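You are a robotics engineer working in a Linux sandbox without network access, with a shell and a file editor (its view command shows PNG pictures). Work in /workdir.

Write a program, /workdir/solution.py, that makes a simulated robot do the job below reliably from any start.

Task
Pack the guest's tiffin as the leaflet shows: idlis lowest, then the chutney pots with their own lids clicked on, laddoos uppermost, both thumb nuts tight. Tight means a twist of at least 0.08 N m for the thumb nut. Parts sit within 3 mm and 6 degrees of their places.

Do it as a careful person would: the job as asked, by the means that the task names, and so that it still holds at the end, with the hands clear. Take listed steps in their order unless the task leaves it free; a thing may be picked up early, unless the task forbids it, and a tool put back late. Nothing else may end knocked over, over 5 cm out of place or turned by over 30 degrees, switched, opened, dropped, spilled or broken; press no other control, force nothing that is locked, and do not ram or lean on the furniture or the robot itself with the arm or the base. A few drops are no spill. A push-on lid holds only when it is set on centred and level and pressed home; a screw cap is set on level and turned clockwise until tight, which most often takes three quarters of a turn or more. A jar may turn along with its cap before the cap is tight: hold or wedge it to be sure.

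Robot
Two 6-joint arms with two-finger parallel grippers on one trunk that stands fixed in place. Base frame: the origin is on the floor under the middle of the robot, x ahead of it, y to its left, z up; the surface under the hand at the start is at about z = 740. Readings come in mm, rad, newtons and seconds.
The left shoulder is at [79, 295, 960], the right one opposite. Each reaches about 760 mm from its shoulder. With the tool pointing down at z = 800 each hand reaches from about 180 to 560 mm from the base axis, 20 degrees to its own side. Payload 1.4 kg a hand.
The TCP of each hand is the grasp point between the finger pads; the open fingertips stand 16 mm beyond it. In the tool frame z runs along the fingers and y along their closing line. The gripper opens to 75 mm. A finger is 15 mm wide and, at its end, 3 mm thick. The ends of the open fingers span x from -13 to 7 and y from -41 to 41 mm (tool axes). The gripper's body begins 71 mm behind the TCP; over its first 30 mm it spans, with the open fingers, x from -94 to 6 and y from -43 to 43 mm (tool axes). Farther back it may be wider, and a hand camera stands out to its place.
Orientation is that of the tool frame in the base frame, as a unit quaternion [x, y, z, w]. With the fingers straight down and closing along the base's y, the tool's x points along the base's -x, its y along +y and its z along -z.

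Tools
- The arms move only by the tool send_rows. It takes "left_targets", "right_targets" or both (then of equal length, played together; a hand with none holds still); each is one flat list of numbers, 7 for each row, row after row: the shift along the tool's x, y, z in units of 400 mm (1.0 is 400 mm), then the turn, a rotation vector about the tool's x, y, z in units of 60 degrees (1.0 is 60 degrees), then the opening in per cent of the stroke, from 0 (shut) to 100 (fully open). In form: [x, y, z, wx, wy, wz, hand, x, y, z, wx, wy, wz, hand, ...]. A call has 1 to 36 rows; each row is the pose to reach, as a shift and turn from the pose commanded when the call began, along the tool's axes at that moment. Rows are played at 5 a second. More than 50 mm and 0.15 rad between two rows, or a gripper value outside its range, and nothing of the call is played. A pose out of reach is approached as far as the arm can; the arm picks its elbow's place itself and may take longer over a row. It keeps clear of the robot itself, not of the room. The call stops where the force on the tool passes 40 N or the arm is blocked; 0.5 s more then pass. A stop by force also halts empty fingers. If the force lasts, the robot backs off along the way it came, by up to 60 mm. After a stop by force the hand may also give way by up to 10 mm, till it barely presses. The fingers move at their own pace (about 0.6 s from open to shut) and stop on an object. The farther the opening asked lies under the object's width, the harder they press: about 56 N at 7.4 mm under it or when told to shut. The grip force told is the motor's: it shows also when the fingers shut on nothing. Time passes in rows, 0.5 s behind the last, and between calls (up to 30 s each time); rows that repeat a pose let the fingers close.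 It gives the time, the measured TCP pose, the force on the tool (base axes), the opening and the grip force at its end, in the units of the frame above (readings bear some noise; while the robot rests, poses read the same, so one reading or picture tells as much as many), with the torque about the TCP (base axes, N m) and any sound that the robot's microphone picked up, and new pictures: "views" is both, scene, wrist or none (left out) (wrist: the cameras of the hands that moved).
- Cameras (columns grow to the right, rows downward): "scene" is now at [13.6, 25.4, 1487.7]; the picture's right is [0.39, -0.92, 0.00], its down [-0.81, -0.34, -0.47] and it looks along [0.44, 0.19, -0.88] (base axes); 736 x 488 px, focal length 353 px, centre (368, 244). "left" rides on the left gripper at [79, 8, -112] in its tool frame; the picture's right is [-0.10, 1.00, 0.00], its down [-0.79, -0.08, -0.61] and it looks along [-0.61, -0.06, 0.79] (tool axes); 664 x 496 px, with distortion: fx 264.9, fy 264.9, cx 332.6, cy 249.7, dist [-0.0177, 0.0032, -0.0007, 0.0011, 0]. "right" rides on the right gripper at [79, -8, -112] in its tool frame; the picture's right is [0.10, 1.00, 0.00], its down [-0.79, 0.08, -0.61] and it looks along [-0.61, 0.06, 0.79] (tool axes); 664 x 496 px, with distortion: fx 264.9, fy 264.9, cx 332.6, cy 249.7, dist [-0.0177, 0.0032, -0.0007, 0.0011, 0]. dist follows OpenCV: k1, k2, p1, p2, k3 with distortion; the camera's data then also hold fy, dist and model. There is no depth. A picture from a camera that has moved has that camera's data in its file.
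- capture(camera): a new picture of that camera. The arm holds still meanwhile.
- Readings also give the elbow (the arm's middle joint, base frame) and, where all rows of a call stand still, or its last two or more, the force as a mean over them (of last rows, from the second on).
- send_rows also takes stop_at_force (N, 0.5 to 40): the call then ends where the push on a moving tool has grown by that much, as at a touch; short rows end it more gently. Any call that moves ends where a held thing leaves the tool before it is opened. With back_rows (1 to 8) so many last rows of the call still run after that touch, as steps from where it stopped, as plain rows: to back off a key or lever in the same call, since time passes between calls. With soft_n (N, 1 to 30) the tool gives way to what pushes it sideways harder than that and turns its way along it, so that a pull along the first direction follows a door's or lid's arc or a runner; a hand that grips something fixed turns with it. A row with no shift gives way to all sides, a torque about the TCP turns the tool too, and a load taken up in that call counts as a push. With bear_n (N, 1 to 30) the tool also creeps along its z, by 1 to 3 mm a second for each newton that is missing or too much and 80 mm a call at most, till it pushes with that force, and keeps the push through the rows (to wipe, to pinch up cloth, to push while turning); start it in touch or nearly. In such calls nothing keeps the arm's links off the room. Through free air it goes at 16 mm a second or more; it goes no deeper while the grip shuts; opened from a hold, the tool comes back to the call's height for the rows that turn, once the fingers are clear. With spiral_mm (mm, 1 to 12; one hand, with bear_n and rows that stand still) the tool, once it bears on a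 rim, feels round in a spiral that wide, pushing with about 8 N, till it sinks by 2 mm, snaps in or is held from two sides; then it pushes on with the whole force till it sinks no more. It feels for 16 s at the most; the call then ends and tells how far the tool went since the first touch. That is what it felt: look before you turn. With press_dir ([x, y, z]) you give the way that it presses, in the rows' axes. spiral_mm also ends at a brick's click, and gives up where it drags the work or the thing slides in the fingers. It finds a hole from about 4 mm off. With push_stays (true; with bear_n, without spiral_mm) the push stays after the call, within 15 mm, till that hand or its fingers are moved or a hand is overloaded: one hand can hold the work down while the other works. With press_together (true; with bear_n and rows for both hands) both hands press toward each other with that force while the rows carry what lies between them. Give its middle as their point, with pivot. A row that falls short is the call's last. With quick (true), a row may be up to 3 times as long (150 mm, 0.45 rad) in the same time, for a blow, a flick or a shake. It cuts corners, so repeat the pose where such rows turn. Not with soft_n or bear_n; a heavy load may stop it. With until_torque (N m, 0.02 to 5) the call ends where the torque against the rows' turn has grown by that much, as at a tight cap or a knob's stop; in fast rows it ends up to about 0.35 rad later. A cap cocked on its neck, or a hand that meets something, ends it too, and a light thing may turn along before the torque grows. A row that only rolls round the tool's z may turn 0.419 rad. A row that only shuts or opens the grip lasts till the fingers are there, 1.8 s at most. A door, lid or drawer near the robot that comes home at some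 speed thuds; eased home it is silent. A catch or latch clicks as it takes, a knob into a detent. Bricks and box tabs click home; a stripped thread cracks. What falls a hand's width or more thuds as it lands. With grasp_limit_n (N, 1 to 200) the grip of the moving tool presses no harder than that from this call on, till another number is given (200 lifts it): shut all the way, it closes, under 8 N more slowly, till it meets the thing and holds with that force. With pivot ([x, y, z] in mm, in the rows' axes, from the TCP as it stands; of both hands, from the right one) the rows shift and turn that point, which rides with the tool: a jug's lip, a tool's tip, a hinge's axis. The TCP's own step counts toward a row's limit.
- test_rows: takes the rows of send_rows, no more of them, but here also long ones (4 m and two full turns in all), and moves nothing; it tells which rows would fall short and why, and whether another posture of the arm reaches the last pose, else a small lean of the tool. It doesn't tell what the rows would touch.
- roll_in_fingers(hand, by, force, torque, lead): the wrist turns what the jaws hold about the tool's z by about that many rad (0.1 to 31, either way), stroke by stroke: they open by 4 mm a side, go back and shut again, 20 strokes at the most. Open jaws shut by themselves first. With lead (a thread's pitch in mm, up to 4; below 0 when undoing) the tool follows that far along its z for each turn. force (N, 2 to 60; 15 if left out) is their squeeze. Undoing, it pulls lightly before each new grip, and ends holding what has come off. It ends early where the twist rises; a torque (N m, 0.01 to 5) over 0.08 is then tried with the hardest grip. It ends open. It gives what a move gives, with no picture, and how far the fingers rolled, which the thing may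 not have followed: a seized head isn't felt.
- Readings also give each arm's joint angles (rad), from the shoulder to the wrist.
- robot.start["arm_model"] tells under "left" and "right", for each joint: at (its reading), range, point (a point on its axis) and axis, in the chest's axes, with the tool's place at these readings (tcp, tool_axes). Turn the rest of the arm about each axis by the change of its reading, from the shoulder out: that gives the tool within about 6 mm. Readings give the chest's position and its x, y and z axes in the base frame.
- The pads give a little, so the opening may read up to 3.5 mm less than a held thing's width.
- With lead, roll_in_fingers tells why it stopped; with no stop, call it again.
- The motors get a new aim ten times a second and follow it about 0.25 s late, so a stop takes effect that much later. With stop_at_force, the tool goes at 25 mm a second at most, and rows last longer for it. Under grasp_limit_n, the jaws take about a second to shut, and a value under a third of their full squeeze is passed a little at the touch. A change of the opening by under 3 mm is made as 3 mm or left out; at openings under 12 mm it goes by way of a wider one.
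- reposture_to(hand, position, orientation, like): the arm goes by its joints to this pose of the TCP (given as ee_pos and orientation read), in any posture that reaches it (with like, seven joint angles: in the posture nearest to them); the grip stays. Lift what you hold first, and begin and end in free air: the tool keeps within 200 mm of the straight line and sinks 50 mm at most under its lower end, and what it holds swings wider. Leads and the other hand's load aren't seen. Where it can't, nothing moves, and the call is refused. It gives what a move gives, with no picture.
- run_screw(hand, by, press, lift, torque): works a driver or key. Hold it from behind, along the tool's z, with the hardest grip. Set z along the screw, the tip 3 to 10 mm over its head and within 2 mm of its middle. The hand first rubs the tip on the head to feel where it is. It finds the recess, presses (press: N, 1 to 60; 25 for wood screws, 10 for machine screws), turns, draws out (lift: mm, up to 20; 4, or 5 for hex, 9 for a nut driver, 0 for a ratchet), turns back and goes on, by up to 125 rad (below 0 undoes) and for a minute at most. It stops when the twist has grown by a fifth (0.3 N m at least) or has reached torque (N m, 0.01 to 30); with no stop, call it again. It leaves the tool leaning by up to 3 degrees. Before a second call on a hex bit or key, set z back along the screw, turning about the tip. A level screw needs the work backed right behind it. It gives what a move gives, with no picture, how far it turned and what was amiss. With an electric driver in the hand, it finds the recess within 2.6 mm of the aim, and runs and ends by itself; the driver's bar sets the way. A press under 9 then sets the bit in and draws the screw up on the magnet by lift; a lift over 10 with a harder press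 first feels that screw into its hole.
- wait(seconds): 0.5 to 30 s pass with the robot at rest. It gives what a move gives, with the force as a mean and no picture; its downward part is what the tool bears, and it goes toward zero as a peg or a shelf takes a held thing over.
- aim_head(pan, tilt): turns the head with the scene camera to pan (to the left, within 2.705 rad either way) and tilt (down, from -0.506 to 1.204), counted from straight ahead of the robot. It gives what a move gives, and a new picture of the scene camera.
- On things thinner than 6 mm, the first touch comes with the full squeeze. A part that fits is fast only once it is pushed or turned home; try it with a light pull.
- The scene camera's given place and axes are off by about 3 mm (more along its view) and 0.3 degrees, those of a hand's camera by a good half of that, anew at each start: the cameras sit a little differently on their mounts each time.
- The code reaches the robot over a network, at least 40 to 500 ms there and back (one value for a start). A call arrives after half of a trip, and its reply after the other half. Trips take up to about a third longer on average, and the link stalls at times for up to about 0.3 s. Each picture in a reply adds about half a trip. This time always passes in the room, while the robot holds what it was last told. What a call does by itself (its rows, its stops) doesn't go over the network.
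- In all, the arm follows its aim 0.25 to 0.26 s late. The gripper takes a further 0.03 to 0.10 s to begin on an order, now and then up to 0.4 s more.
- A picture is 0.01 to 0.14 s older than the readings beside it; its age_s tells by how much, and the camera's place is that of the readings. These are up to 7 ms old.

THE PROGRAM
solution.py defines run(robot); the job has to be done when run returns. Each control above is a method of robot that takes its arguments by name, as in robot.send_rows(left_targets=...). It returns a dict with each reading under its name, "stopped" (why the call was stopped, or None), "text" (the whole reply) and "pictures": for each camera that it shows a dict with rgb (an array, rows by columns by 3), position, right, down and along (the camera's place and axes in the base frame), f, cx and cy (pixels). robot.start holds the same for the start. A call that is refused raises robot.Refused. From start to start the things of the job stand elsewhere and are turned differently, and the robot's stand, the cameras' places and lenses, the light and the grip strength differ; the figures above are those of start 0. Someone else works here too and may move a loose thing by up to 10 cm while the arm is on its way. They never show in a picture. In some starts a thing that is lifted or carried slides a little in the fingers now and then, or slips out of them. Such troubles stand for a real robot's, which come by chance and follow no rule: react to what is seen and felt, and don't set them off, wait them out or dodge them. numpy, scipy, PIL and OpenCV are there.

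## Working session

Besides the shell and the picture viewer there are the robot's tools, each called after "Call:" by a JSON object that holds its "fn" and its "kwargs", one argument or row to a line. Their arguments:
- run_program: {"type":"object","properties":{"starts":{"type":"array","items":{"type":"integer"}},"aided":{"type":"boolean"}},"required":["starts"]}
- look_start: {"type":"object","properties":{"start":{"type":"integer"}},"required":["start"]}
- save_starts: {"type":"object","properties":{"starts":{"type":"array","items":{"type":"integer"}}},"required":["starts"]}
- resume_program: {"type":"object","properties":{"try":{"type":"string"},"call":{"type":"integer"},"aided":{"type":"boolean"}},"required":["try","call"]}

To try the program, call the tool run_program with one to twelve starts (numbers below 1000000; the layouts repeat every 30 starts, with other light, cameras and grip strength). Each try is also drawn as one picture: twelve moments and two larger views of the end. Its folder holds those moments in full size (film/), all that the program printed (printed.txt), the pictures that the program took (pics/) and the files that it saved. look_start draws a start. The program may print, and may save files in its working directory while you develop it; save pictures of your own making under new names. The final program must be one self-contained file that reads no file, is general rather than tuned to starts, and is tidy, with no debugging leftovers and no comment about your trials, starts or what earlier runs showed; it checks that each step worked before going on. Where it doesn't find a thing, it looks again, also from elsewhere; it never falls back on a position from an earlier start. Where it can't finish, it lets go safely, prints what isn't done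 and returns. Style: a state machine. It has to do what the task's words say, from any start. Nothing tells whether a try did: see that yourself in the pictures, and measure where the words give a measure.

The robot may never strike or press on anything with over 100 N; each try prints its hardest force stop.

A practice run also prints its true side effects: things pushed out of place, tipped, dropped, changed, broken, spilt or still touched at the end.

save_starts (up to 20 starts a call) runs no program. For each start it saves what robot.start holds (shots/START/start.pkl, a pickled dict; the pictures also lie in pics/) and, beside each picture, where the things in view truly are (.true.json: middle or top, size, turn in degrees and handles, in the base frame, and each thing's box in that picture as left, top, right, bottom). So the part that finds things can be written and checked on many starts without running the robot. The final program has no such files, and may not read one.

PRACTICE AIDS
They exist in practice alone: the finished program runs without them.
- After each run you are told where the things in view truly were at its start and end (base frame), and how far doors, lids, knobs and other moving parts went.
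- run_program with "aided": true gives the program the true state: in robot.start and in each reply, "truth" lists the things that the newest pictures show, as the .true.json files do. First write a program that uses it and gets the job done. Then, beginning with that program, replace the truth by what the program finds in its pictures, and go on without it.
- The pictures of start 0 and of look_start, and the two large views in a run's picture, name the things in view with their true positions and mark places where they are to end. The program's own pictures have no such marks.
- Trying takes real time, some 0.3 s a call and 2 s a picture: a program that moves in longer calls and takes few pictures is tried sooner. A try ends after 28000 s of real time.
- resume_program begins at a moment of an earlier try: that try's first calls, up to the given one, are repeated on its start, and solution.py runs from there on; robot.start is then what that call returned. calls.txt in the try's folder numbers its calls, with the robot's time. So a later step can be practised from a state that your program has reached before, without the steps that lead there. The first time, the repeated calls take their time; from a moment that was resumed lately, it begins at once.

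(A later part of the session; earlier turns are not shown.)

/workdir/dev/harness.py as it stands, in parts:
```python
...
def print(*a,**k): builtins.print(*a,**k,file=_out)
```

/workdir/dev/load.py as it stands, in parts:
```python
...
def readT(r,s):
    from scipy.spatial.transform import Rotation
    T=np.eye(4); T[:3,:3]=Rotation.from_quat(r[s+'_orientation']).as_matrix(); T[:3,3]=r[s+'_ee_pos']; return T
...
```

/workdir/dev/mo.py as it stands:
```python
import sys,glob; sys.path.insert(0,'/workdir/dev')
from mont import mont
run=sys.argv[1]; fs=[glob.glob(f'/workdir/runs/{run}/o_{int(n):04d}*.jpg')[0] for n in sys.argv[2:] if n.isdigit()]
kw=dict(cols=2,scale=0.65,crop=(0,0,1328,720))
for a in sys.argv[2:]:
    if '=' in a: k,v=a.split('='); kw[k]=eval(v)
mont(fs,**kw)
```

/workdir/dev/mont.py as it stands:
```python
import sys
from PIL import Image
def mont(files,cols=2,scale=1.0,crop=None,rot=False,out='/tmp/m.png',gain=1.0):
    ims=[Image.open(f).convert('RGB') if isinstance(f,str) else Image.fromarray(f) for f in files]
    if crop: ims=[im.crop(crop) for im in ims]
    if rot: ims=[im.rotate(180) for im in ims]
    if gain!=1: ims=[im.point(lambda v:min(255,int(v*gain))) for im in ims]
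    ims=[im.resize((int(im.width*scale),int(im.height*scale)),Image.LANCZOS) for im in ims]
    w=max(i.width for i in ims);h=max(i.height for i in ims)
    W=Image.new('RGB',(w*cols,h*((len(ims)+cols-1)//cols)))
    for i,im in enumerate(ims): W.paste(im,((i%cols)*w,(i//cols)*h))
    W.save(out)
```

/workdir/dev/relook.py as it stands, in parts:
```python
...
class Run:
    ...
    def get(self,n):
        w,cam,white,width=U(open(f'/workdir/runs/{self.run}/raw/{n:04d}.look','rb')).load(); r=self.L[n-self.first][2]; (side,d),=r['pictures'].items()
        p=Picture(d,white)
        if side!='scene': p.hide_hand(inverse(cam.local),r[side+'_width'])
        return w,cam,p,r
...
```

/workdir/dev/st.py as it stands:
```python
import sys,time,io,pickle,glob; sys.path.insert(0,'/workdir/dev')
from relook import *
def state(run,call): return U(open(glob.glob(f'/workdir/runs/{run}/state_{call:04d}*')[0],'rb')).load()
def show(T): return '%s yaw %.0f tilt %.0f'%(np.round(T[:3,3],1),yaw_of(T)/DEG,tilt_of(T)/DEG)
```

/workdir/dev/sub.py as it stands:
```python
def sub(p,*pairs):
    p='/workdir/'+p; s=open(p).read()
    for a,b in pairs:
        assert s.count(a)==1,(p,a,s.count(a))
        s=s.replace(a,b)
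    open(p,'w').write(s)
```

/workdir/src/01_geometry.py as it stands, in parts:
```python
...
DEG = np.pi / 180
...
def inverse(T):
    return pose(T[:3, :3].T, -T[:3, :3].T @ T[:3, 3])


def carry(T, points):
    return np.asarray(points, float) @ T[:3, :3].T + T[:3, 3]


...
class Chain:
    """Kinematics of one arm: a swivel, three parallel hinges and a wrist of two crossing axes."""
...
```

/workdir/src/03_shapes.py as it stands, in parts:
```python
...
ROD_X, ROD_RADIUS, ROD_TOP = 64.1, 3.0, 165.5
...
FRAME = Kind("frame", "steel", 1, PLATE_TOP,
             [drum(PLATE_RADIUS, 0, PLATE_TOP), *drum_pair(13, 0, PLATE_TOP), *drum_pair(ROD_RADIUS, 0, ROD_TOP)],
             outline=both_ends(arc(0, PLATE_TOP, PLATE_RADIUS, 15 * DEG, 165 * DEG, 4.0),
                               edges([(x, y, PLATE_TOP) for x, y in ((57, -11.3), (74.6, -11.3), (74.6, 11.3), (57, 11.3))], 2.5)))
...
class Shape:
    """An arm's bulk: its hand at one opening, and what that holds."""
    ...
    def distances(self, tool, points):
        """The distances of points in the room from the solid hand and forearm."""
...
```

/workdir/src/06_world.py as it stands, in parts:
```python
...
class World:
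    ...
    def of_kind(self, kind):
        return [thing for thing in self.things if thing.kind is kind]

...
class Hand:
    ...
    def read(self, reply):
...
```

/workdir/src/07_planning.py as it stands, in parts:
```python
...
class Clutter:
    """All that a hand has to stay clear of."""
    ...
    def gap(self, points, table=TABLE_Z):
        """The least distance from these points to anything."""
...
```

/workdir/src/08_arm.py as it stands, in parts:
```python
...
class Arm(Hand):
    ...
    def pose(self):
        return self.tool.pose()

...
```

```bash
cd /workdir && export OMP_NUM_THREADS=1; cat > dev/tr.py <<'EOF'
# tr.py RUN a b : readings and forces of calls a..b, with tool pose in the frame's axes from the nearest look
import sys; sys.path.insert(0,'/workdir/dev')
from st import *
import os
def trace(run,a,b):
    R=Run(run); w=None
    for n in range(a-12,b+1):
        name,kw,r=R.L[n-R.first]
        if os.path.exists(f'/workdir/runs/{run}/raw/{n:04d}.look'): w,cam,p,_=R.get(n)
        if n<a or w is None: continue
        side='left' if 'left_targets' in kw else 'right'; lk=cam.parent.parent
        lk.read(np.array(r[side+'_joint angles'])[Chain.MOVING],readT(r,side)); T=cam.parent.pose(); F=w.of_kind(FRAME)[0].pose(); L=inverse(F)@T
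        class H: pass
        h=H(); h.side=side; h.chain=lk.chain; cl=Clutter(w); sh=Shape(h,r[side+'_width'])
        print(n,side[0],len(kw.get(side+'_targets',[]))//7,'t%.0f'%r['clock'],L[:3,3].round(1),'dir %.0f p %.1f s %.1f'%(np.arctan2(-L[1,0],-L[0,0])/DEG%360,np.arcsin(-L[2,0])/DEG,np.arcsin(L[2,1])/DEG),'F',np.round(r[side+'_ft_force']),'w %.1f'%r[side+'_width'],'rod %.1f rest %.1f'%(sh.distances(T,cl.rods).min()-3,cl.gap(carry(T,sh.points),732)),'pic' if r.get('pictures') else '')
if __name__=='__main__': trace(sys.argv[1],int(sys.argv[2]),int(sys.argv[3]))
EOF
python3 dev/tr.py 025_start22 166 180; python3 dev/mo.py 025_start22 170 172 180 183 "crop=(264,100,1064,700)" scale=0.8
```

```text
Traceback (most recent call last):
  File "/workdir/dev/tr.py", line 16, in <module>
    if __name__=='__main__': trace(sys.argv[1],int(sys.argv[2]),int(sys.argv[3]))
                             ~~~~~^^^^^^^^^^^^^^^^^^^^^^^^^^^^^^^^^^^^^^^^^^^^^^^
  File "/workdir/dev/tr.py", line 15, in trace
    print(n,side[0],len(kw.get(side+'_targets',[]))//7,'t%.0f'%r['clock'],L[:3,3].round(1),'dir %.0f p %.1f s %.1f'%(np.arctan2(-L[1,0],-L[0,0])/DEG%360,np.arcsin(-L[2,0])/DEG,np.arcsin(L[2,1])/DEG),'F',np.round(r[side+'_ft_force']),'w %.1f'%r[side+'_width'],'rod %.1f rest %.1f'%(sh.distances(T,cl.rods).min()-3,cl.gap(carry(T,sh.points),732)),'pic' if r.get('pictures') else '')
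                                                                                                                                                                                                                                                                                                                         ~~~~~~^^^^^^^^^^^^^^^^^^^^^^^^
  File "/workdir/src/07_planning.py", line 103, in gap
    least = min(self.FAR, points[:, 2].min() - table, self.room.gaps(points).min())
                                                      ^^^^^^^^^^^^^^
AttributeError: 'NoneType' object has no attribute 'gaps'
```

View /tmp/m.png

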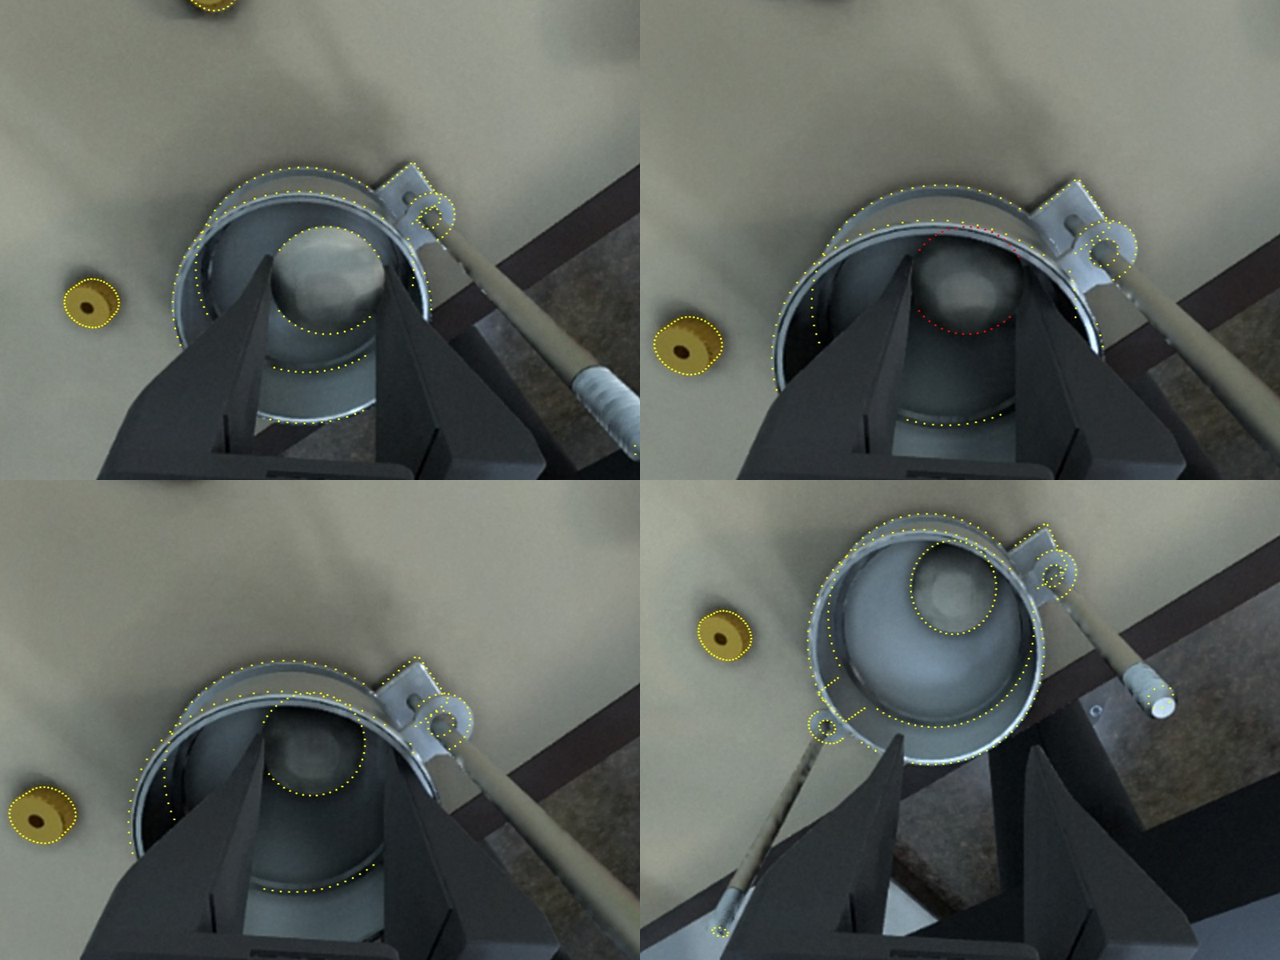

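```bash
cd /workdir && export OMP_NUM_THREADS=1; sed -i 's/w,cam,p,_=R.get(n)$/w,cam,p,_=R.get(n); w.room=Room()/' dev/tr.py; python3 dev/tr.py 025_start22 168 180; grep -n "put_in step [234]\|check step [234]" runs/025_start{0,7,19,20,22}/out.txt | awk '{print $1,$3,$5}' | sed 's/runs.025_start//;s/.out.txt:[0-9]*//' | tr '\n' ';'
```

```text
168 r 1 t436 [-22.7 -12.3  83.6] dir 44 p -10.9 s -0.8 F [ 1. -1.  1.] w 37.8 rod 4.3 rest 4.4 pic
169 r 3 t438 [-22.8 -11.2  80.2] dir 44 p -11.0 s -0.9 F [1. 0. 1.] w 37.8 rod 5.2 rest 5.4 
170 r 1 t439 [-22.7 -11.2  79.7] dir 44 p -11.0 s -0.8 F [0. 0. 0.] w 37.8 rod 5.0 rest 5.2 pic
171 r 7 t442 [-22.8 -11.7  38. ] dir 43 p -11.9 s -1.6 F [1. 0. 0.] w 37.8 rod 5.2 rest 4.2 
172 r 1 t443 [-22.7 -11.6  38.1] dir 43 p -11.9 s -1.6 F [ 0. -1.  0.] w 37.8 rod 5.1 rest 4.2 pic
173 r 4 t445 [-19.7 -13.2  34.9] dir 43 p -11.8 s -2.4 F [ 0. -3.  2.] w 37.8 rod 2.4 rest 3.3 
174 r 3 t447 [-19.1 -14.1  34.8] dir 43 p -11.7 s -2.5 F [2. 3. 1.] w 37.8 rod 1.7 rest 2.6 
175 r 3 t448 [-18.3 -13.6  33.5] dir 43 p -11.7 s -2.7 F [-0. -1.  3.] w 37.8 rod 1.7 rest 3.1 
176 r 3 t450 [-18.1 -13.5  33.2] dir 43 p -11.6 s -2.7 F [-0. -0.  4.] w 37.8 rod 1.6 rest 2.9 
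177 r 2 t451 [-18.2 -13.7  33. ] dir 43 p -11.6 s -2.8 F [-0.  0.  3.] w 37.8 rod 1.6 rest 2.6 
178 r 3 t453 [-19.5 -12.8  34. ] dir 44 p -11.8 s -1.9 F [-0. -1.  5.] w 43.9 rod 2.7 rest 2.2 
179 r 7 t456 [-27.   -7.6  48.3] dir 44 p -12.3 s 0.2 F [ 0.  0. -3.] w 43.9 rod 10.3 rest -1.5 
180 r 1 t457 [-26.5  -7.5  48.3] dir 44 p -12.2 s 0.0 F [-1.  1. -2.] w 43.9 rod 10.3 rest -1.1 pic
0:#116 put_in 2;0:#156 check 2;0:#176 put_in 3;0:#212 check 3;0:#238 put_in 3;0:#276 check 3;0:#295 put_in 4;0:#318 check 4;7:#232 put_in 2;7:#255 check 2;7:#295 put_in 3;7:#319 check 3;7:#360 put_in 4;7:#392 check 4;19:#93 put_in 2;19:#130 check 2;19:#168 put_in 3;19:#207 put_in 3;19:#228 check 3;19:#269 put_in 3;19:#300 check 3;19:#319 put_in 4;19:#342 check 4;20:#126 put_in 2;20:#154 check 2;20:#195 put_in 3;20:#233 check 3;20:#255 put_in 3;20:#284 check 3;20:#304 put_in 4;20:#338 check 4;22:#154 put_in 2;22:#179 check 2;22:#221 put_in 3;22:#244 check 3;22:#260 put_in 4;22:#285 check 4;
```

```bash
cd /workdir && export OMP_NUM_THREADS=1; python3 - <<'EOF'
import sys; sys.path.insert(0,'dev')
from sub import sub
sub('dev/tr.py',("'w %.1f'%r[side+'_width'],","'M',np.round(r[side+'_ft_torque'],1),'roll %.0f'%(lk.q[5]/DEG),'w %.1f'%r[side+'_width'],"),
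("'pic' if r.get('pictures') else '')","'pic' if r.get('pictures') else '',*(['rodtops',carry(inverse(T)@F,[[-ROD_X,0,ROD_TOP],[ROD_X,0,ROD_TOP]]).round().ravel()] if os.environ.get('RODS') else []))"))
EOF
export RODS=1; python3 dev/tr.py 025_start19 177 182; echo; python3 dev/tr.py 025_start19 219 229; echo;  python3 dev/tr.py 025_start22 237 244; echo; python3 dev/tr.py 025_start22 278 285
```

```text
177 r 1 t396 [ 21.8 -12.6 122.9] dir 215 p -9.9 s -0.4 F [-2. -1. -1.] M [ 0.  0. -0.] roll 93 w 39.1 rod 12.1 rest 15.2 pic rodtops [-55. -60. -52.  49.  13. -35.]
178 r 7 t398 [ 22.9 -14.8  81.6] dir 215 p -9.8 s -0.3 F [-2.  0.  3.] M [-0.1  0.1 -0.1] roll 93 w 39.1 rod 14.4 rest 14.4  rodtops [-48. -62. -93.  56.  11. -76.]
179 r 1 t399 [ 22.7 -15.1  81.8] dir 215 p -9.8 s -0.2 F [1. 0. 1.] M [ 0.  0. -0.] roll 93 w 39.1 rod 14.4 rest 14.4 pic rodtops [-48. -62. -93.  56.  11. -75.]
180 r 3 t401 [ 21.8 -13.   79.4] dir 215 p -10.3 s -0.2 F [-0.  1.  1.] M [0. 0. 0.] roll 93 w 39.1 rod 12.6 rest 12.4  rodtops [-47. -60. -96.  57.  13. -77.]
181 r 1 t402 [ 21.7 -12.6  79.5] dir 215 p -10.4 s -0.3 F [-1.  0.  1.] M [-0.  0. -0.] roll 93 w 39.1 rod 12.1 rest 12.2 pic rodtops [-47. -60. -96.  57.  13. -77.]
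182 r 7 t405 [ 25.9 -15.1  64.8] dir 215 p -12.9 s 0.8 F [ 1. -5. 16.] M [ 0.  -0.3 -0.1] roll 92 w 37.7 rod 14.0 rest -1.4  rodtops [ -41.  -63. -113.   61.   11.  -89.]

219 l 1 t492 [ 21.5 -13.3  39.2] dir 135 p -7.4 s 0.5 F [0. 1. 2.] M [ 0.   0.1 -0. ] roll -78 w 37.8 rod 3.7 rest 3.8 pic rodtops [ -53.   52. -134.   37.  -38. -123.]
220 l 3 t494 [ 22.3 -13.8  37.6] dir 135 p -8.1 s 0.3 F [1. 1. 1.] M [0. 0. 0.] roll -78 w 37.8 rod 4.1 rest 4.3  rodtops [ -52.   52. -136.   38.  -39. -124.]
221 l 1 t494 [ 22.8 -13.7  37.5] dir 135 p -8.1 s 0.2 F [-1.  0. -0.] M [0. 0. 0.] roll -78 w 37.8 rod 4.4 rest 4.2 pic rodtops [ -52.   52. -136.   37.  -38. -124.]
222 l 4 t497 [ 19.1 -14.7  35.6] dir 135 p -7.4 s 1.1 F [ 0. -1.  1.] M [ 0. -0.  0.] roll -78 w 37.8 rod 1.9 rest 2.2  rodtops [ -52.   51. -137.   38.  -40. -127.]
223 l 3 t498 [ 18.  -15.2  34.6] dir 135 p -7.2 s 1.5 F [ 1. -3.  2.] M [-0. -0.  0.] roll -79 w 37.8 rod 1.4 rest 1.7  rodtops [ -52.   51. -137.   38.  -40. -128.]
224 l 3 t499 [ 17.8 -14.2  33.9] dir 135 p -6.9 s 1.5 F [-1. -0.  2.] M [-0.1 -0.1 -0. ] roll -79 w 37.8 rod 2.3 rest 2.6  rodtops [ -51.   52. -137.   38.  -40. -129.]
225 l 3 t501 [ 17.8 -14.7  34. ] dir 135 p -6.8 s 1.6 F [ 1. -6.  2.] M [-0.1  0.   0. ] roll -79 w 37.8 rod 1.7 rest 2.0  rodtops [ -52.   52. -137.   38.  -40. -129.]
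226 l 2 t502 [ 18.3 -14.1  33.7] dir 135 p -6.8 s 1.3 F [-2.  3.  3.] M [-0.1 -0.1  0. ] roll -79 w 37.8 rod 2.5 rest 2.8  rodtops [ -52.   52. -138.   37.  -40. -129.]
227 l 3 t503 [ 16.7 -15.2  34.9] dir 135 p -6.8 s 1.8 F [-1.  0. -1.] M [-0. -0. -0.] roll -79 w 43.8 rod 0.8 rest 1.2  rodtops [ -52.   51. -136.   38.  -40. -128.]
228 l 7 t505 [ 19.7 -12.9  55.4] dir 134 p -6.9 s 0.8 F [ 0. -0. -1.] M [-0.  0.  0.] roll -79 w 43.8 rod 3.9 rest 4.0  rodtops [ -54.   52. -117.   35.  -39. -107.]
229 l 1 t506 [ 19.7 -13.   55.5] dir 135 p -7.0 s 0.8 F [ 0.  0. -1.] M [-0. -0.  0.] roll -79 w 43.8 rod 3.7 rest 3.9 pic rodtops [ -54.   52. -117.   35.  -39. -107.]

237 l 1 t611 [ 21.5 -12.5  38.6] dir 134 p -8.5 s 0.3 F [ 0. -0.  2.] M [0. 0. 0.] roll -78 w 38.0 rod 5.1 rest 4.6 pic rodtops [ -49.   53. -135.   39.  -39. -123.]
238 l 4 t614 [ 19.5 -13.1  35.9] dir 134 p -8.1 s 0.6 F [-1. -0.  2.] M [ 0. -0.  0.] roll -79 w 38.0 rod 3.7 rest 3.9  rodtops [ -49.   52. -137.   40.  -40. -126.]
239 l 3 t615 [ 17.2 -13.8  35. ] dir 134 p -7.6 s 0.9 F [ 1. -1.  2.] M [ 0. -0.  0.] roll -79 w 38.0 rod 2.3 rest 2.9  rodtops [ -48.   51. -137.   40.  -41. -127.]
240 l 3 t617 [ 16.1 -14.8  34.3] dir 134 p -7.6 s 1.7 F [ 1. -2.  2.] M [-0. -0. -0.] roll -79 w 38.0 rod 1.4 rest 2.1  rodtops [ -49.   52. -137.   40.  -41. -128.]
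241 l 3 t618 [ 17.7 -13.7  35. ] dir 134 p -7.7 s 1.0 F [ 2. -2.  2.] M [-0.  0. -0.] roll -79 w 38.0 rod 2.4 rest 2.8  rodtops [ -49.   51. -137.   40.  -41. -127.]
242 l 2 t620 [ 18.  -13.6  34.9] dir 134 p -7.8 s 0.9 F [-1.  3.  3.] M [-0. -0.  0.] roll -79 w 38.0 rod 2.6 rest 2.9  rodtops [ -49.   51. -138.   40.  -41. -127.]
243 l 3 t622 [ 19.1 -12.6  34.8] dir 134 p -7.7 s 0.5 F [-1.  0.  3.] M [-0. -0. -0.] roll -79 w 44.1 rod 3.9 rest 3.8  rodtops [ -49.   52. -138.   40.  -40. -127.]
244 l 7 t624 [25.6 -8.3 47.1] dir 134 p -8.0 s -1.1 F [ 0. -1. -1.] M [-0.1 -0.1 -0. ] roll -79 w 44.1 rod 9.1 rest -1.3  rodtops [ -51.   56. -128.   37.  -36. -114.]

278 r 1 t711 [ 0.4 27.3 36.4] dir 269 p -7.1 s -0.4 F [-1. -1.  2.] M [ 0.  0. -0.] roll 41 w 38.0 rod 15.7 rest 7.3 pic rodtops [ -12.  -65. -131.  -10.   63. -132.]
279 r 4 t714 [ 1.  26.6 32.3] dir 269 p -6.7 s -0.1 F [-0. -1.  0.] M [-0.1  0.  -0. ] roll 41 w 38.0 rod 15.6 rest 4.9  rodtops [ -11.  -65. -135.  -10.   63. -135.]
280 r 3 t715 [ 0.7 27.1 30. ] dir 269 p -6.7 s -0.1 F [ 0. -1.  1.] M [-0.1  0.   0. ] roll 41 w 38.0 rod 16.0 rest 3.8  rodtops [ -12.  -65. -138.  -10.   64. -138.]
281 r 3 t717 [ 0.9 27.1 30. ] dir 269 p -6.7 s -0.1 F [3. 2. 0.] M [-0.1  0.   0.1] roll 41 w 38.0 rod 15.8 rest 3.9  rodtops [ -12.  -65. -138.  -10.   63. -138.]
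282 r 3 t719 [ 0.8 27.3 29.8] dir 269 p -6.8 s -0.1 F [1. 0. 2.] M [-0.  -0.   0.1] roll 41 w 38.0 rod 15.9 rest 3.9  rodtops [ -12.  -65. -138.  -10.   63. -138.]
283 r 2 t720 [ 0.8 27.3 29.8] dir 269 p -6.8 s -0.1 F [0. 1. 2.] M [ 0.  -0.1  0.1] roll 41 w 38.0 rod 15.9 rest 3.9  rodtops [ -12.  -65. -138.  -10.   63. -138.]
284 r 3 t722 [ 0.6 27.6 29.4] dir 269 p -7.0 s -0.2 F [-1. -0.  1.] M [-0.1  0.   0. ] roll 41 w 44.1 rod 15.9 rest 3.8  rodtops [ -12.  -65. -138.  -10.   63. -139.]
285 r 7 t724 [-1.1 29.4 49.9] dir 269 p -7.3 s -0.4 F [ 1. -0. -1.] M [ 0. -0.  0.] roll 41 w 44.1 rod 15.7 rest 3.2  rodtops [ -15.  -64. -118.  -14.   65. -119.]
```

```bash
cd /workdir; wc -l src/*.py; cat src/01_geometry.py
```

```text
   180 src/01_geometry.py
   194 src/03_shapes.py
   320 src/04_vision.py
   183 src/05_belief.py
   374 src/06_world.py
   400 src/07_planning.py
   157 src/08_arm.py
   244 src/09_skills.py
   306 src/10_job.py
  2358 total
"""Packs a three-tier tiffin carrier in the order of its leaflet.

The program is a state machine (see Job).  Every picture refines one estimate of
where the parts are and of how far the soft arms lie from their readings; every
move is planned against that estimate, and every step is checked before the next.
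Lengths are in mm and angles in rad, in the robot's base frame.
"""
import functools
import itertools
from dataclasses import dataclass, replace

import cv2
import numpy as np
from scipy.spatial.transform import Rotation

# ------------------------------------------------------------------ geometry

DEG = np.pi / 180
UP = np.array([0.0, 0.0, 1.0])
TOOL_DOWN = np.diag([-1.0, 1.0, -1.0])
SIDES = ("left", "right")
TABLE_Z = 740.0


def skew(v):
    return np.array([[0, -v[2], v[1]], [v[2], 0, -v[0]], [-v[1], v[0], 0.0]])


def rot(v):
    return cv2.Rodrigues(np.asarray(v, float))[0]


def rotvec(R):
    return Rotation.from_matrix(R).as_rotvec()


def rot_z(angle):
    c, s = np.cos(angle), np.sin(angle)
    return np.array([[c, -s, 0], [s, c, 0], [0, 0, 1.0]])


def pose(R, p):
    T = np.eye(4)
    T[:3, :3], T[:3, 3] = R, p
    return T


def inverse(T):
    return pose(T[:3, :3].T, -T[:3, :3].T @ T[:3, 3])


def carry(T, points):
    return np.asarray(points, float) @ T[:3, :3].T + T[:3, 3]


def shifted(T, shift):
    return pose(T[:3, :3], T[:3, 3] + shift)


def nudged(T, twist):
    """T turned about its own origin by twist[:3] and shifted by twist[3:], in the outer axes."""
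    return pose(rot(twist[:3]) @ T[:3, :3], T[:3, 3] + twist[3:])


def twist_between(A, B):
    return np.r_[rotvec(B[:3, :3] @ A[:3, :3].T), B[:3, 3] - A[:3, 3]]


def blend(A, B, share):
    return nudged(A, share * twist_between(A, B))


def wrap(angle, period=2 * np.pi):
    return (angle + period / 2) % period - period / 2


def heading(angle):
    return np.array([np.cos(angle), np.sin(angle), 0.0])


def yaw_of(T):
    return np.arctan2(T[1, 0], T[0, 0])


def tilt_of(T):
    return np.arccos(np.clip(T[2, 2], -1, 1))


def norm(v):
    return np.linalg.norm(v, axis=-1)


def tool_axes(yaw, pitch=0.0):
    """Fingers down with the camera behind them, then pitched ahead about the closing line."""
    return rot_z(yaw) @ rot([0, -pitch, 0]) @ TOOL_DOWN


def lever(arm):
    """Carries a twist over to a point at the end of a rigid arm."""
    A = np.eye(6)
    A[3:, :3] = -skew(arm)
    return A


def in_axes(T):
    """Turns a twist given in the axes of T into the outer axes."""
    return np.kron(np.eye(2), T[:3, :3])


class Chain:
    """Kinematics of one arm: a swivel, three parallel hinges and a wrist of two crossing axes."""

    MOVING = [0, 1, 3, 4, 5, 6]

    def __init__(self, start, side):
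        model = start["arm_model"][side]
        chest = pose(np.array(start["chest axes"], float).T, start["chest position"])
        self.at = np.array(model["at"])[self.MOVING]
        self.limits = np.array(model["range"])[self.MOVING]
        self.points = carry(chest, np.array(model["point"])[self.MOVING])
        axes = np.array(model["axis"])[self.MOVING] @ chest[:3, :3].T
        self.axes = axes / norm(axes)[:, None]
        R = Rotation.from_matrix(np.array(model["tool_axes"]).T).as_matrix()
        self.tool = chest @ pose(R, model["tcp"])
        self.base = self.points[0]
        self.wrist = self.points[5] + self.axes[5] * (self.axes[5] @ (self.points[4] - self.points[5]))

    def frames(self, q):
        """The tool's pose, and a point on each joint's axis with its direction."""
        R, p = np.eye(3), np.zeros(3)
        points, axes = np.empty((6, 3)), np.empty((6, 3))
        for j, turn in enumerate(q - self.at):
            points[j], axes[j] = R @ self.points[j] + p, R @ self.axes[j]
            R = R @ rot(self.axes[j] * turn)
            p = points[j] - R @ self.points[j]
        return pose(R, p) @ self.tool, points, axes

    def forward(self, q):
        return self.frames(q)[0]

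    def angles(self, poses):
        """Swivel, shoulder, elbow, pitch, sweep and roll for tool poses, counted from arbitrary zeros."""
        moved = poses @ inverse(self.tool)
        R = moved[..., :3, :3]
        wrist = R @ self.wrist + moved[..., :3, 3] - self.base
        spindle, mark = R @ self.axes[5], R @ self.axes[4]
        swivel = np.arctan2(wrist[..., 1], wrist[..., 0])
        out = np.stack([np.cos(swivel), np.sin(swivel), 0 * swivel], axis=-1)
        across = np.cross(UP, out)
        sweep = np.cross(across, spindle)
        sweep /= norm(sweep)[..., None] + 1e-9

        def flat(v, along):
            return np.sum(v * along, axis=-1) + 1j * v[..., 2]

        rest = np.cross(self.axes[1], UP)
        shoulder, elbow, hinge, end, pointer = flat(np.array(
            [*(self.points[1:4] - self.base), self.wrist - self.base, self.axes[4]]), rest)
        pitch = flat(sweep, out) / pointer
        span = flat(wrist, out) - pitch * (end - hinge) - shoulder
        upper, lower = abs(elbow - shoulder), abs(hinge - elbow)
        with np.errstate(invalid="ignore"):
            bend = np.arccos((abs(span) ** 2 - upper ** 2 - lower ** 2) / (2 * upper * lower))
        lift = np.angle(span) + np.arctan2(lower * np.sin(bend), upper + lower * np.cos(bend))
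        roll = np.arctan2(np.sum(np.cross(sweep, mark) * spindle, axis=-1), np.sum(sweep * mark, axis=-1))
        return np.stack([swivel * self.axes[0, 2], -lift, bend, lift - bend - np.angle(pitch),
                         np.arccos(np.clip(np.sum(across * spindle, axis=-1), -1, 1)), roll], axis=-1)

    def solve(self, poses):
        """Joint angles for any array of tool poses; not a number where the arm is too short."""
        middle = self.limits.mean(axis=1)
        return middle + wrap(self.angles(poses) - self.angles(self.tool) + self.at - middle)

    def leeway(self, q):
        """How far joint angles stay from the ends of their ranges and from a stretched elbow."""
        room = np.minimum(q - self.limits[:, 0], self.limits[:, 1] - q).min(axis=-1)
        bend = q[..., 2] - self.at[2] + self.angles(self.tool)[2]
        return np.nan_to_num(np.minimum(room, (bend - 0.25) / 2), nan=-1.0)
```

```bash
cd /workdir; cat src/03_shapes.py
```

```text
# ------------------------------------------------------------------ the parts
# A part's origin is the middle of its foot; its x axis runs through its holes.

ROD_X, ROD_RADIUS, ROD_TOP = 64.1, 3.0, 165.5
PLATE_RADIUS, PLATE_TOP = 54.7, 4.7
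TIN_RADIUS, TIN_TOP, EAR_TOP = 52.3, 45.9, 37.5
EAR_RADIUS, HOLE_RADIUS = 9.4, 4.1
LID_TOP, KNOB_RADIUS, KNOB_TOP = 7.2, 11.0, 25.0
STRIP_TOP, GRIP_Z, GRIP_RADIUS = 4.0, 36.0, 7.0
# Heights at which a part comes to rest, above the foot of the one that bears it.
TIN_FLOOR, TIN_PITCH, LID_SEAT, CAP_SEAT = 4.0, 40.0, 40.5, 21.5
NUT_SINKS, LEAD = 4.2, 1.0      # onto its rod before the thread takes, and with each turn
TRAY_Z = TABLE_Z + 4.0
IDLI_RING, POT_RING, LADDOO_RING = 26.0, 23.0, 26.5     # of their places, from the middle of a tin


def arc(x, z, radius, start=0.0, stop=2 * np.pi, spacing=2.0, inward=False):
    """Points, outward normals and tangents (three columns each) of a level arc about (x, 0, z)."""
    count = max(3, int(abs(stop - start) * radius / spacing))
    angles = start + (stop - start) * (np.arange(count) + 0.5) / count
    out = np.c_[np.cos(angles), np.sin(angles), np.zeros(count)]
    return np.c_[out * radius + [x, 0, z], -out if inward else out, np.cross(UP, out)]


def edges(corners, spacing, facing=UP):
    """The same for straight edges that have the part on their left when seen from `facing`."""
    rows = []
    for a, b in itertools.pairwise(np.array(corners, float)):
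        count, along = max(2, int(norm(b - a) / spacing)), (b - a) / norm(b - a)
        points = a + np.outer((np.arange(count) + 0.5) / count, b - a)
        rows.append(np.c_[points, np.tile(np.r_[np.cross(along, facing), along], (count, 1))])
    return np.vstack(rows)


def both_ends(*pieces):
    half = np.vstack(pieces)
    return np.vstack([half, half * np.tile([-1, -1, 1], 3)])


def eared_disc(z, ear_z):
    return both_ends(arc(0, z, TIN_RADIUS, 13 * DEG, 167 * DEG, 4.0),
                     arc(ROD_X, ear_z, EAR_RADIUS, -110 * DEG, 110 * DEG),
                     arc(ROD_X, ear_z, HOLE_RADIUS, inward=True))


def turned(profile):
    """Points all over a solid of revolution, from (radius, height) pairs."""
    return np.vstack([arc(0, z, radius, spacing=radius / 8)[:, :3] for radius, z in profile])


def drum(radius, low, high, x=0.0, bore=-1e3, rounding=0.0):
    """An upright solid, hollow from `bore` in, of which the parts' bulk is made up."""
    return x, bore, radius, low, high, rounding


def drum_pair(radius, low, high, x=ROD_X):
    return [drum(radius, low, high, x), drum(radius, low, high, -x)]


def skin_of(drums, margin=0.0):
    """Points all over the walls of such solids."""
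    return np.vstack([arc(x, z, radius + margin, spacing=min(8.0, radius))[:, :3] for x, _, radius, low, high, _ in drums
                      for z in np.linspace(low, high, 2 + int((high - low) / 12))])


@dataclass(eq=False)
class Kind:
    name: str
    colour: str
    count: int = 1
    face: float = 0.0             # height at which its outline is looked for
    drums: list = None
    outline: np.ndarray = None    # flat parts: the top face's edge
    skin: np.ndarray = None       # round parts: points of the surface
    floor: float = TABLE_Z        # where its foot lies at first

    @property
    def radius(self):
        return max(abs(x) + radius for x, _, radius, *_ in self.drums)

    @property
    def food(self):
        return self.floor == TRAY_Z

    @property
    def height(self):
        return max(high for *_, high, _ in self.drums)

    def bulk(self):
        return skin_of(self.drums)

    def in_shade(self):
        """How it looks inside a tin, where an upright wall is too dark to show."""
        *_, radius, _, top, rounding = self.drums[0]
        return self if rounding or self.skin is None else replace(self, outline=arc(0, top, radius, spacing=2.5))


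FRAME = Kind("frame", "steel", 1, PLATE_TOP,
             [drum(PLATE_RADIUS, 0, PLATE_TOP), *drum_pair(13, 0, PLATE_TOP), *drum_pair(ROD_RADIUS, 0, ROD_TOP)],
             outline=both_ends(arc(0, PLATE_TOP, PLATE_RADIUS, 15 * DEG, 165 * DEG, 4.0),
                               edges([(x, y, PLATE_TOP) for x, y in ((57, -11.3), (74.6, -11.3), (74.6, 11.3), (57, 11.3))], 2.5)))
TIN = Kind("tin", "steel", 3, TIN_TOP,
           [drum(TIN_RADIUS, 0, TIN_TOP, bore=TIN_RADIUS - 3), *drum_pair(EAR_RADIUS, EAR_TOP - 3, EAR_TOP)],
           outline=eared_disc(TIN_TOP, EAR_TOP))
LID = Kind("lid", "steel", 1, LID_TOP,
           [drum(TIN_RADIUS, 0, LID_TOP), drum(KNOB_RADIUS, 0, KNOB_TOP), *drum_pair(EAR_RADIUS, 0, LID_TOP)],
           outline=eared_disc(LID_TOP, LID_TOP))
HANDLE = Kind("handle", "steel", 1, STRIP_TOP,
              [*(drum(GRIP_RADIUS, 0, GRIP_Z + GRIP_RADIUS, x) for x in range(-16, 17, 8)),
               *drum_pair(4, 0, GRIP_Z + 3, 26), *drum_pair(4, 0, GRIP_Z, 32),
               *(drum(12, 0, STRIP_TOP, x) for x in range(-65, 66, 13))],
              outline=both_ends(edges([(x, y, STRIP_TOP) for x, y in ((-75, -11), (75, -11), (75, 11))], 3.0),
                                arc(ROD_X, STRIP_TOP, 3.8, inward=True)))
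IDLI = Kind("idli", "white", 3, 10.0, [drum(20, 0, 20, rounding=9)], floor=TRAY_Z,
            skin=turned([(5 + 15 * np.cos(a), 10 + 10 * np.sin(a)) for a in np.arange(-60, 76, 15) * DEG]))
LADDOO = Kind("laddoo", "orange", 4, 17.0, [drum(16.5, 0, 31, rounding=12)], floor=TRAY_Z,
              skin=turned([(15.8 * np.cos(a), 15.2 + 16 * np.sin(a)) for a in np.arange(-4, 76, 13) * DEG]))
NUT = Kind("thumb nut", "brass", 2, 7.0, [drum(12, 0, 12)], skin=turned([(11.3, 1.4), (11.5, 11.5)]))
POTS = [Kind(name, colour, 1, 15.0, [drum(18, 0, 28)], skin=turned([(17.2, 1.4), (18.0, 28)]))
        for name, colour in (("green pot", "olive"), ("red pot", "salmon"))]
CAPS = [Kind(colour + " pot lid", colour, 1, 6.0, [drum(20, 0, 10)], skin=turned([(20.0, 0), (20.0, 10)]))
        for colour in ("green", "red")]
KINDS = [FRAME, TIN, LID, HANDLE, IDLI, LADDOO, NUT, *POTS, *CAPS]

# ------------------------------------------------------------------ the hand (tool axes)

STROKE, FINGER_X, FINGER_END = 75.0, 6.3, 15.6
SHUT_TIP = np.array([1.0, 0.0, FINGER_END])
GRIPPER_MIDDLE = np.array([-35.0, 0.0, -100.0])
# Sections through a finger: z, x of its back edge, thickness.
FINGER = np.array([[FINGER_END, -4.7, 2.6], [0, -19, 5.5], [-11, -29, 7.6], [-20, -37.5, 11],
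                   [-36, -54, 17], [-47, -90, 22], [-62, -92, 22]])
# Boxes of the left gripper's body, its motor, the wrist, the camera and its stalk: low and high corner.
HAND_BOXES = np.array([[[-94, -44.5, -101], [6, 44.5, -62]], [[-74, -30, -160], [-14, 30, -101]],
                       [[-84, -40, -280], [2, 40, -160]], [[68, -7, -139], [103, 23, -101]],
                       [[-14, 0, -132], [68, 15, -115]]], float)
PALM, FOREARM_RADIUS = np.array([[-92, -44.5, -62], [6, 44.5, -49]], float), 42.0
# The outline that the wrist camera sees of a fully open finger.
FINGER_OUTLINE = edges([(-37.5, 38.7, -20.7), (-28.6, 38.1, -10.6), (-19.1, 37.5, 0.1), (-12.1, 37.3, 7.3),
                        (-4.7, 37.3, 15.5), (5.6, 37.3, 15.5), (6.3, 39.8, 15.6), (6.1, 41.3, 8.3),
                        (6.1, 42.8, -0.1), (6.2, 44.8, -11.2), (6.4, 48.3, -20.5)], 2.5, np.array([-0.6, 0.25, 0.76]))
FINGERS = Kind("fingers", "dark", outline=np.vstack([FINGER_OUTLINE, FINGER_OUTLINE * np.tile([1, -1, 1], 3)]))


def finger_section(z, width):
    """Corners of the cut at z through the finger on the +y side."""
    back, thickness = (np.interp(-z, -FINGER[:, 0], column) for column in FINGER.T[1:])
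    return np.array([[back, width / 2, z], [FINGER_X, width / 2, z],
                     [FINGER_X, width / 2 + thickness, z], [back, width / 2 + thickness, z]])


def along_loop(corners, spacing):
    return edges([*corners, corners[0]], spacing)[:, :3]


@functools.cache
def hand_points(width):
    """Points all over the hand, closest together at the fingertips."""
    cuts = [finger_section(z, width) for z in (FINGER_END, 11, 6, 0, -6, -12, -19, -26, -33, -40, -47, -55)]
    finger = np.vstack([*cuts, *(along_loop(cut, 8.0) for cut in cuts)])
    points = [finger, finger * [1, -1, 1]]
    for (low, high), spacing in zip(HAND_BOXES, (9, 12, 25, 9, 10)):
        grid = np.stack(np.meshgrid(*(np.linspace(a, b, int((b - a) / spacing) + 2) for a, b in zip(low, high))), -1)
        points.append(grid[np.any((grid == low) | (grid == high), axis=-1)])
    return np.vstack(points)


class Shape:
    """An arm's bulk: its hand at one opening, and what that holds."""

    def __init__(self, hand, width, load=None):
        self.chain, self.width = hand.chain, width
        self.mirror = np.array([1, 1 if hand.side == "left" else -1, 1])
        self.points = hand_points(round(width)) * self.mirror
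        if load is not None:
            self.points = np.vstack([self.points, carry(load.local, load.kind.bulk)])

    def distances(self, tool, points):
        """The distances of points in the room from the solid hand and forearm."""
        local = carry(inverse(tool), points) * self.mirror
        x, y, z = local.T
        back, thickness = (np.interp(-z, -FINGER[:, 0], column) for column in FINGER.T[1:])
        y = np.abs(y) - self.width / 2
        finger = np.maximum([back - x, -y, z - FINGER_END], [x - FINGER_X, y - thickness, FINGER[-1, 0] - z]).T
        beyond = np.array([finger] + [np.maximum(low - local, local - high) for low, high in (*HAND_BOXES, PALM)])
        least = (norm(np.maximum(beyond, 0)) + np.minimum(beyond.max(axis=-1), 0)).min(axis=0)
        if tool[2, 3] - 240 * tool[2, 2] < points[:, 2].max() + 90 and np.isfinite(q := self.chain.solve(tool)).all():
            elbow, wrist = self.chain.frames(q)[1][2:4]
            least = np.minimum(least, norm(points - np.linspace(elbow, wrist, 12)[:, None]).min(axis=0) - FOREARM_RADIUS)
        return least
```

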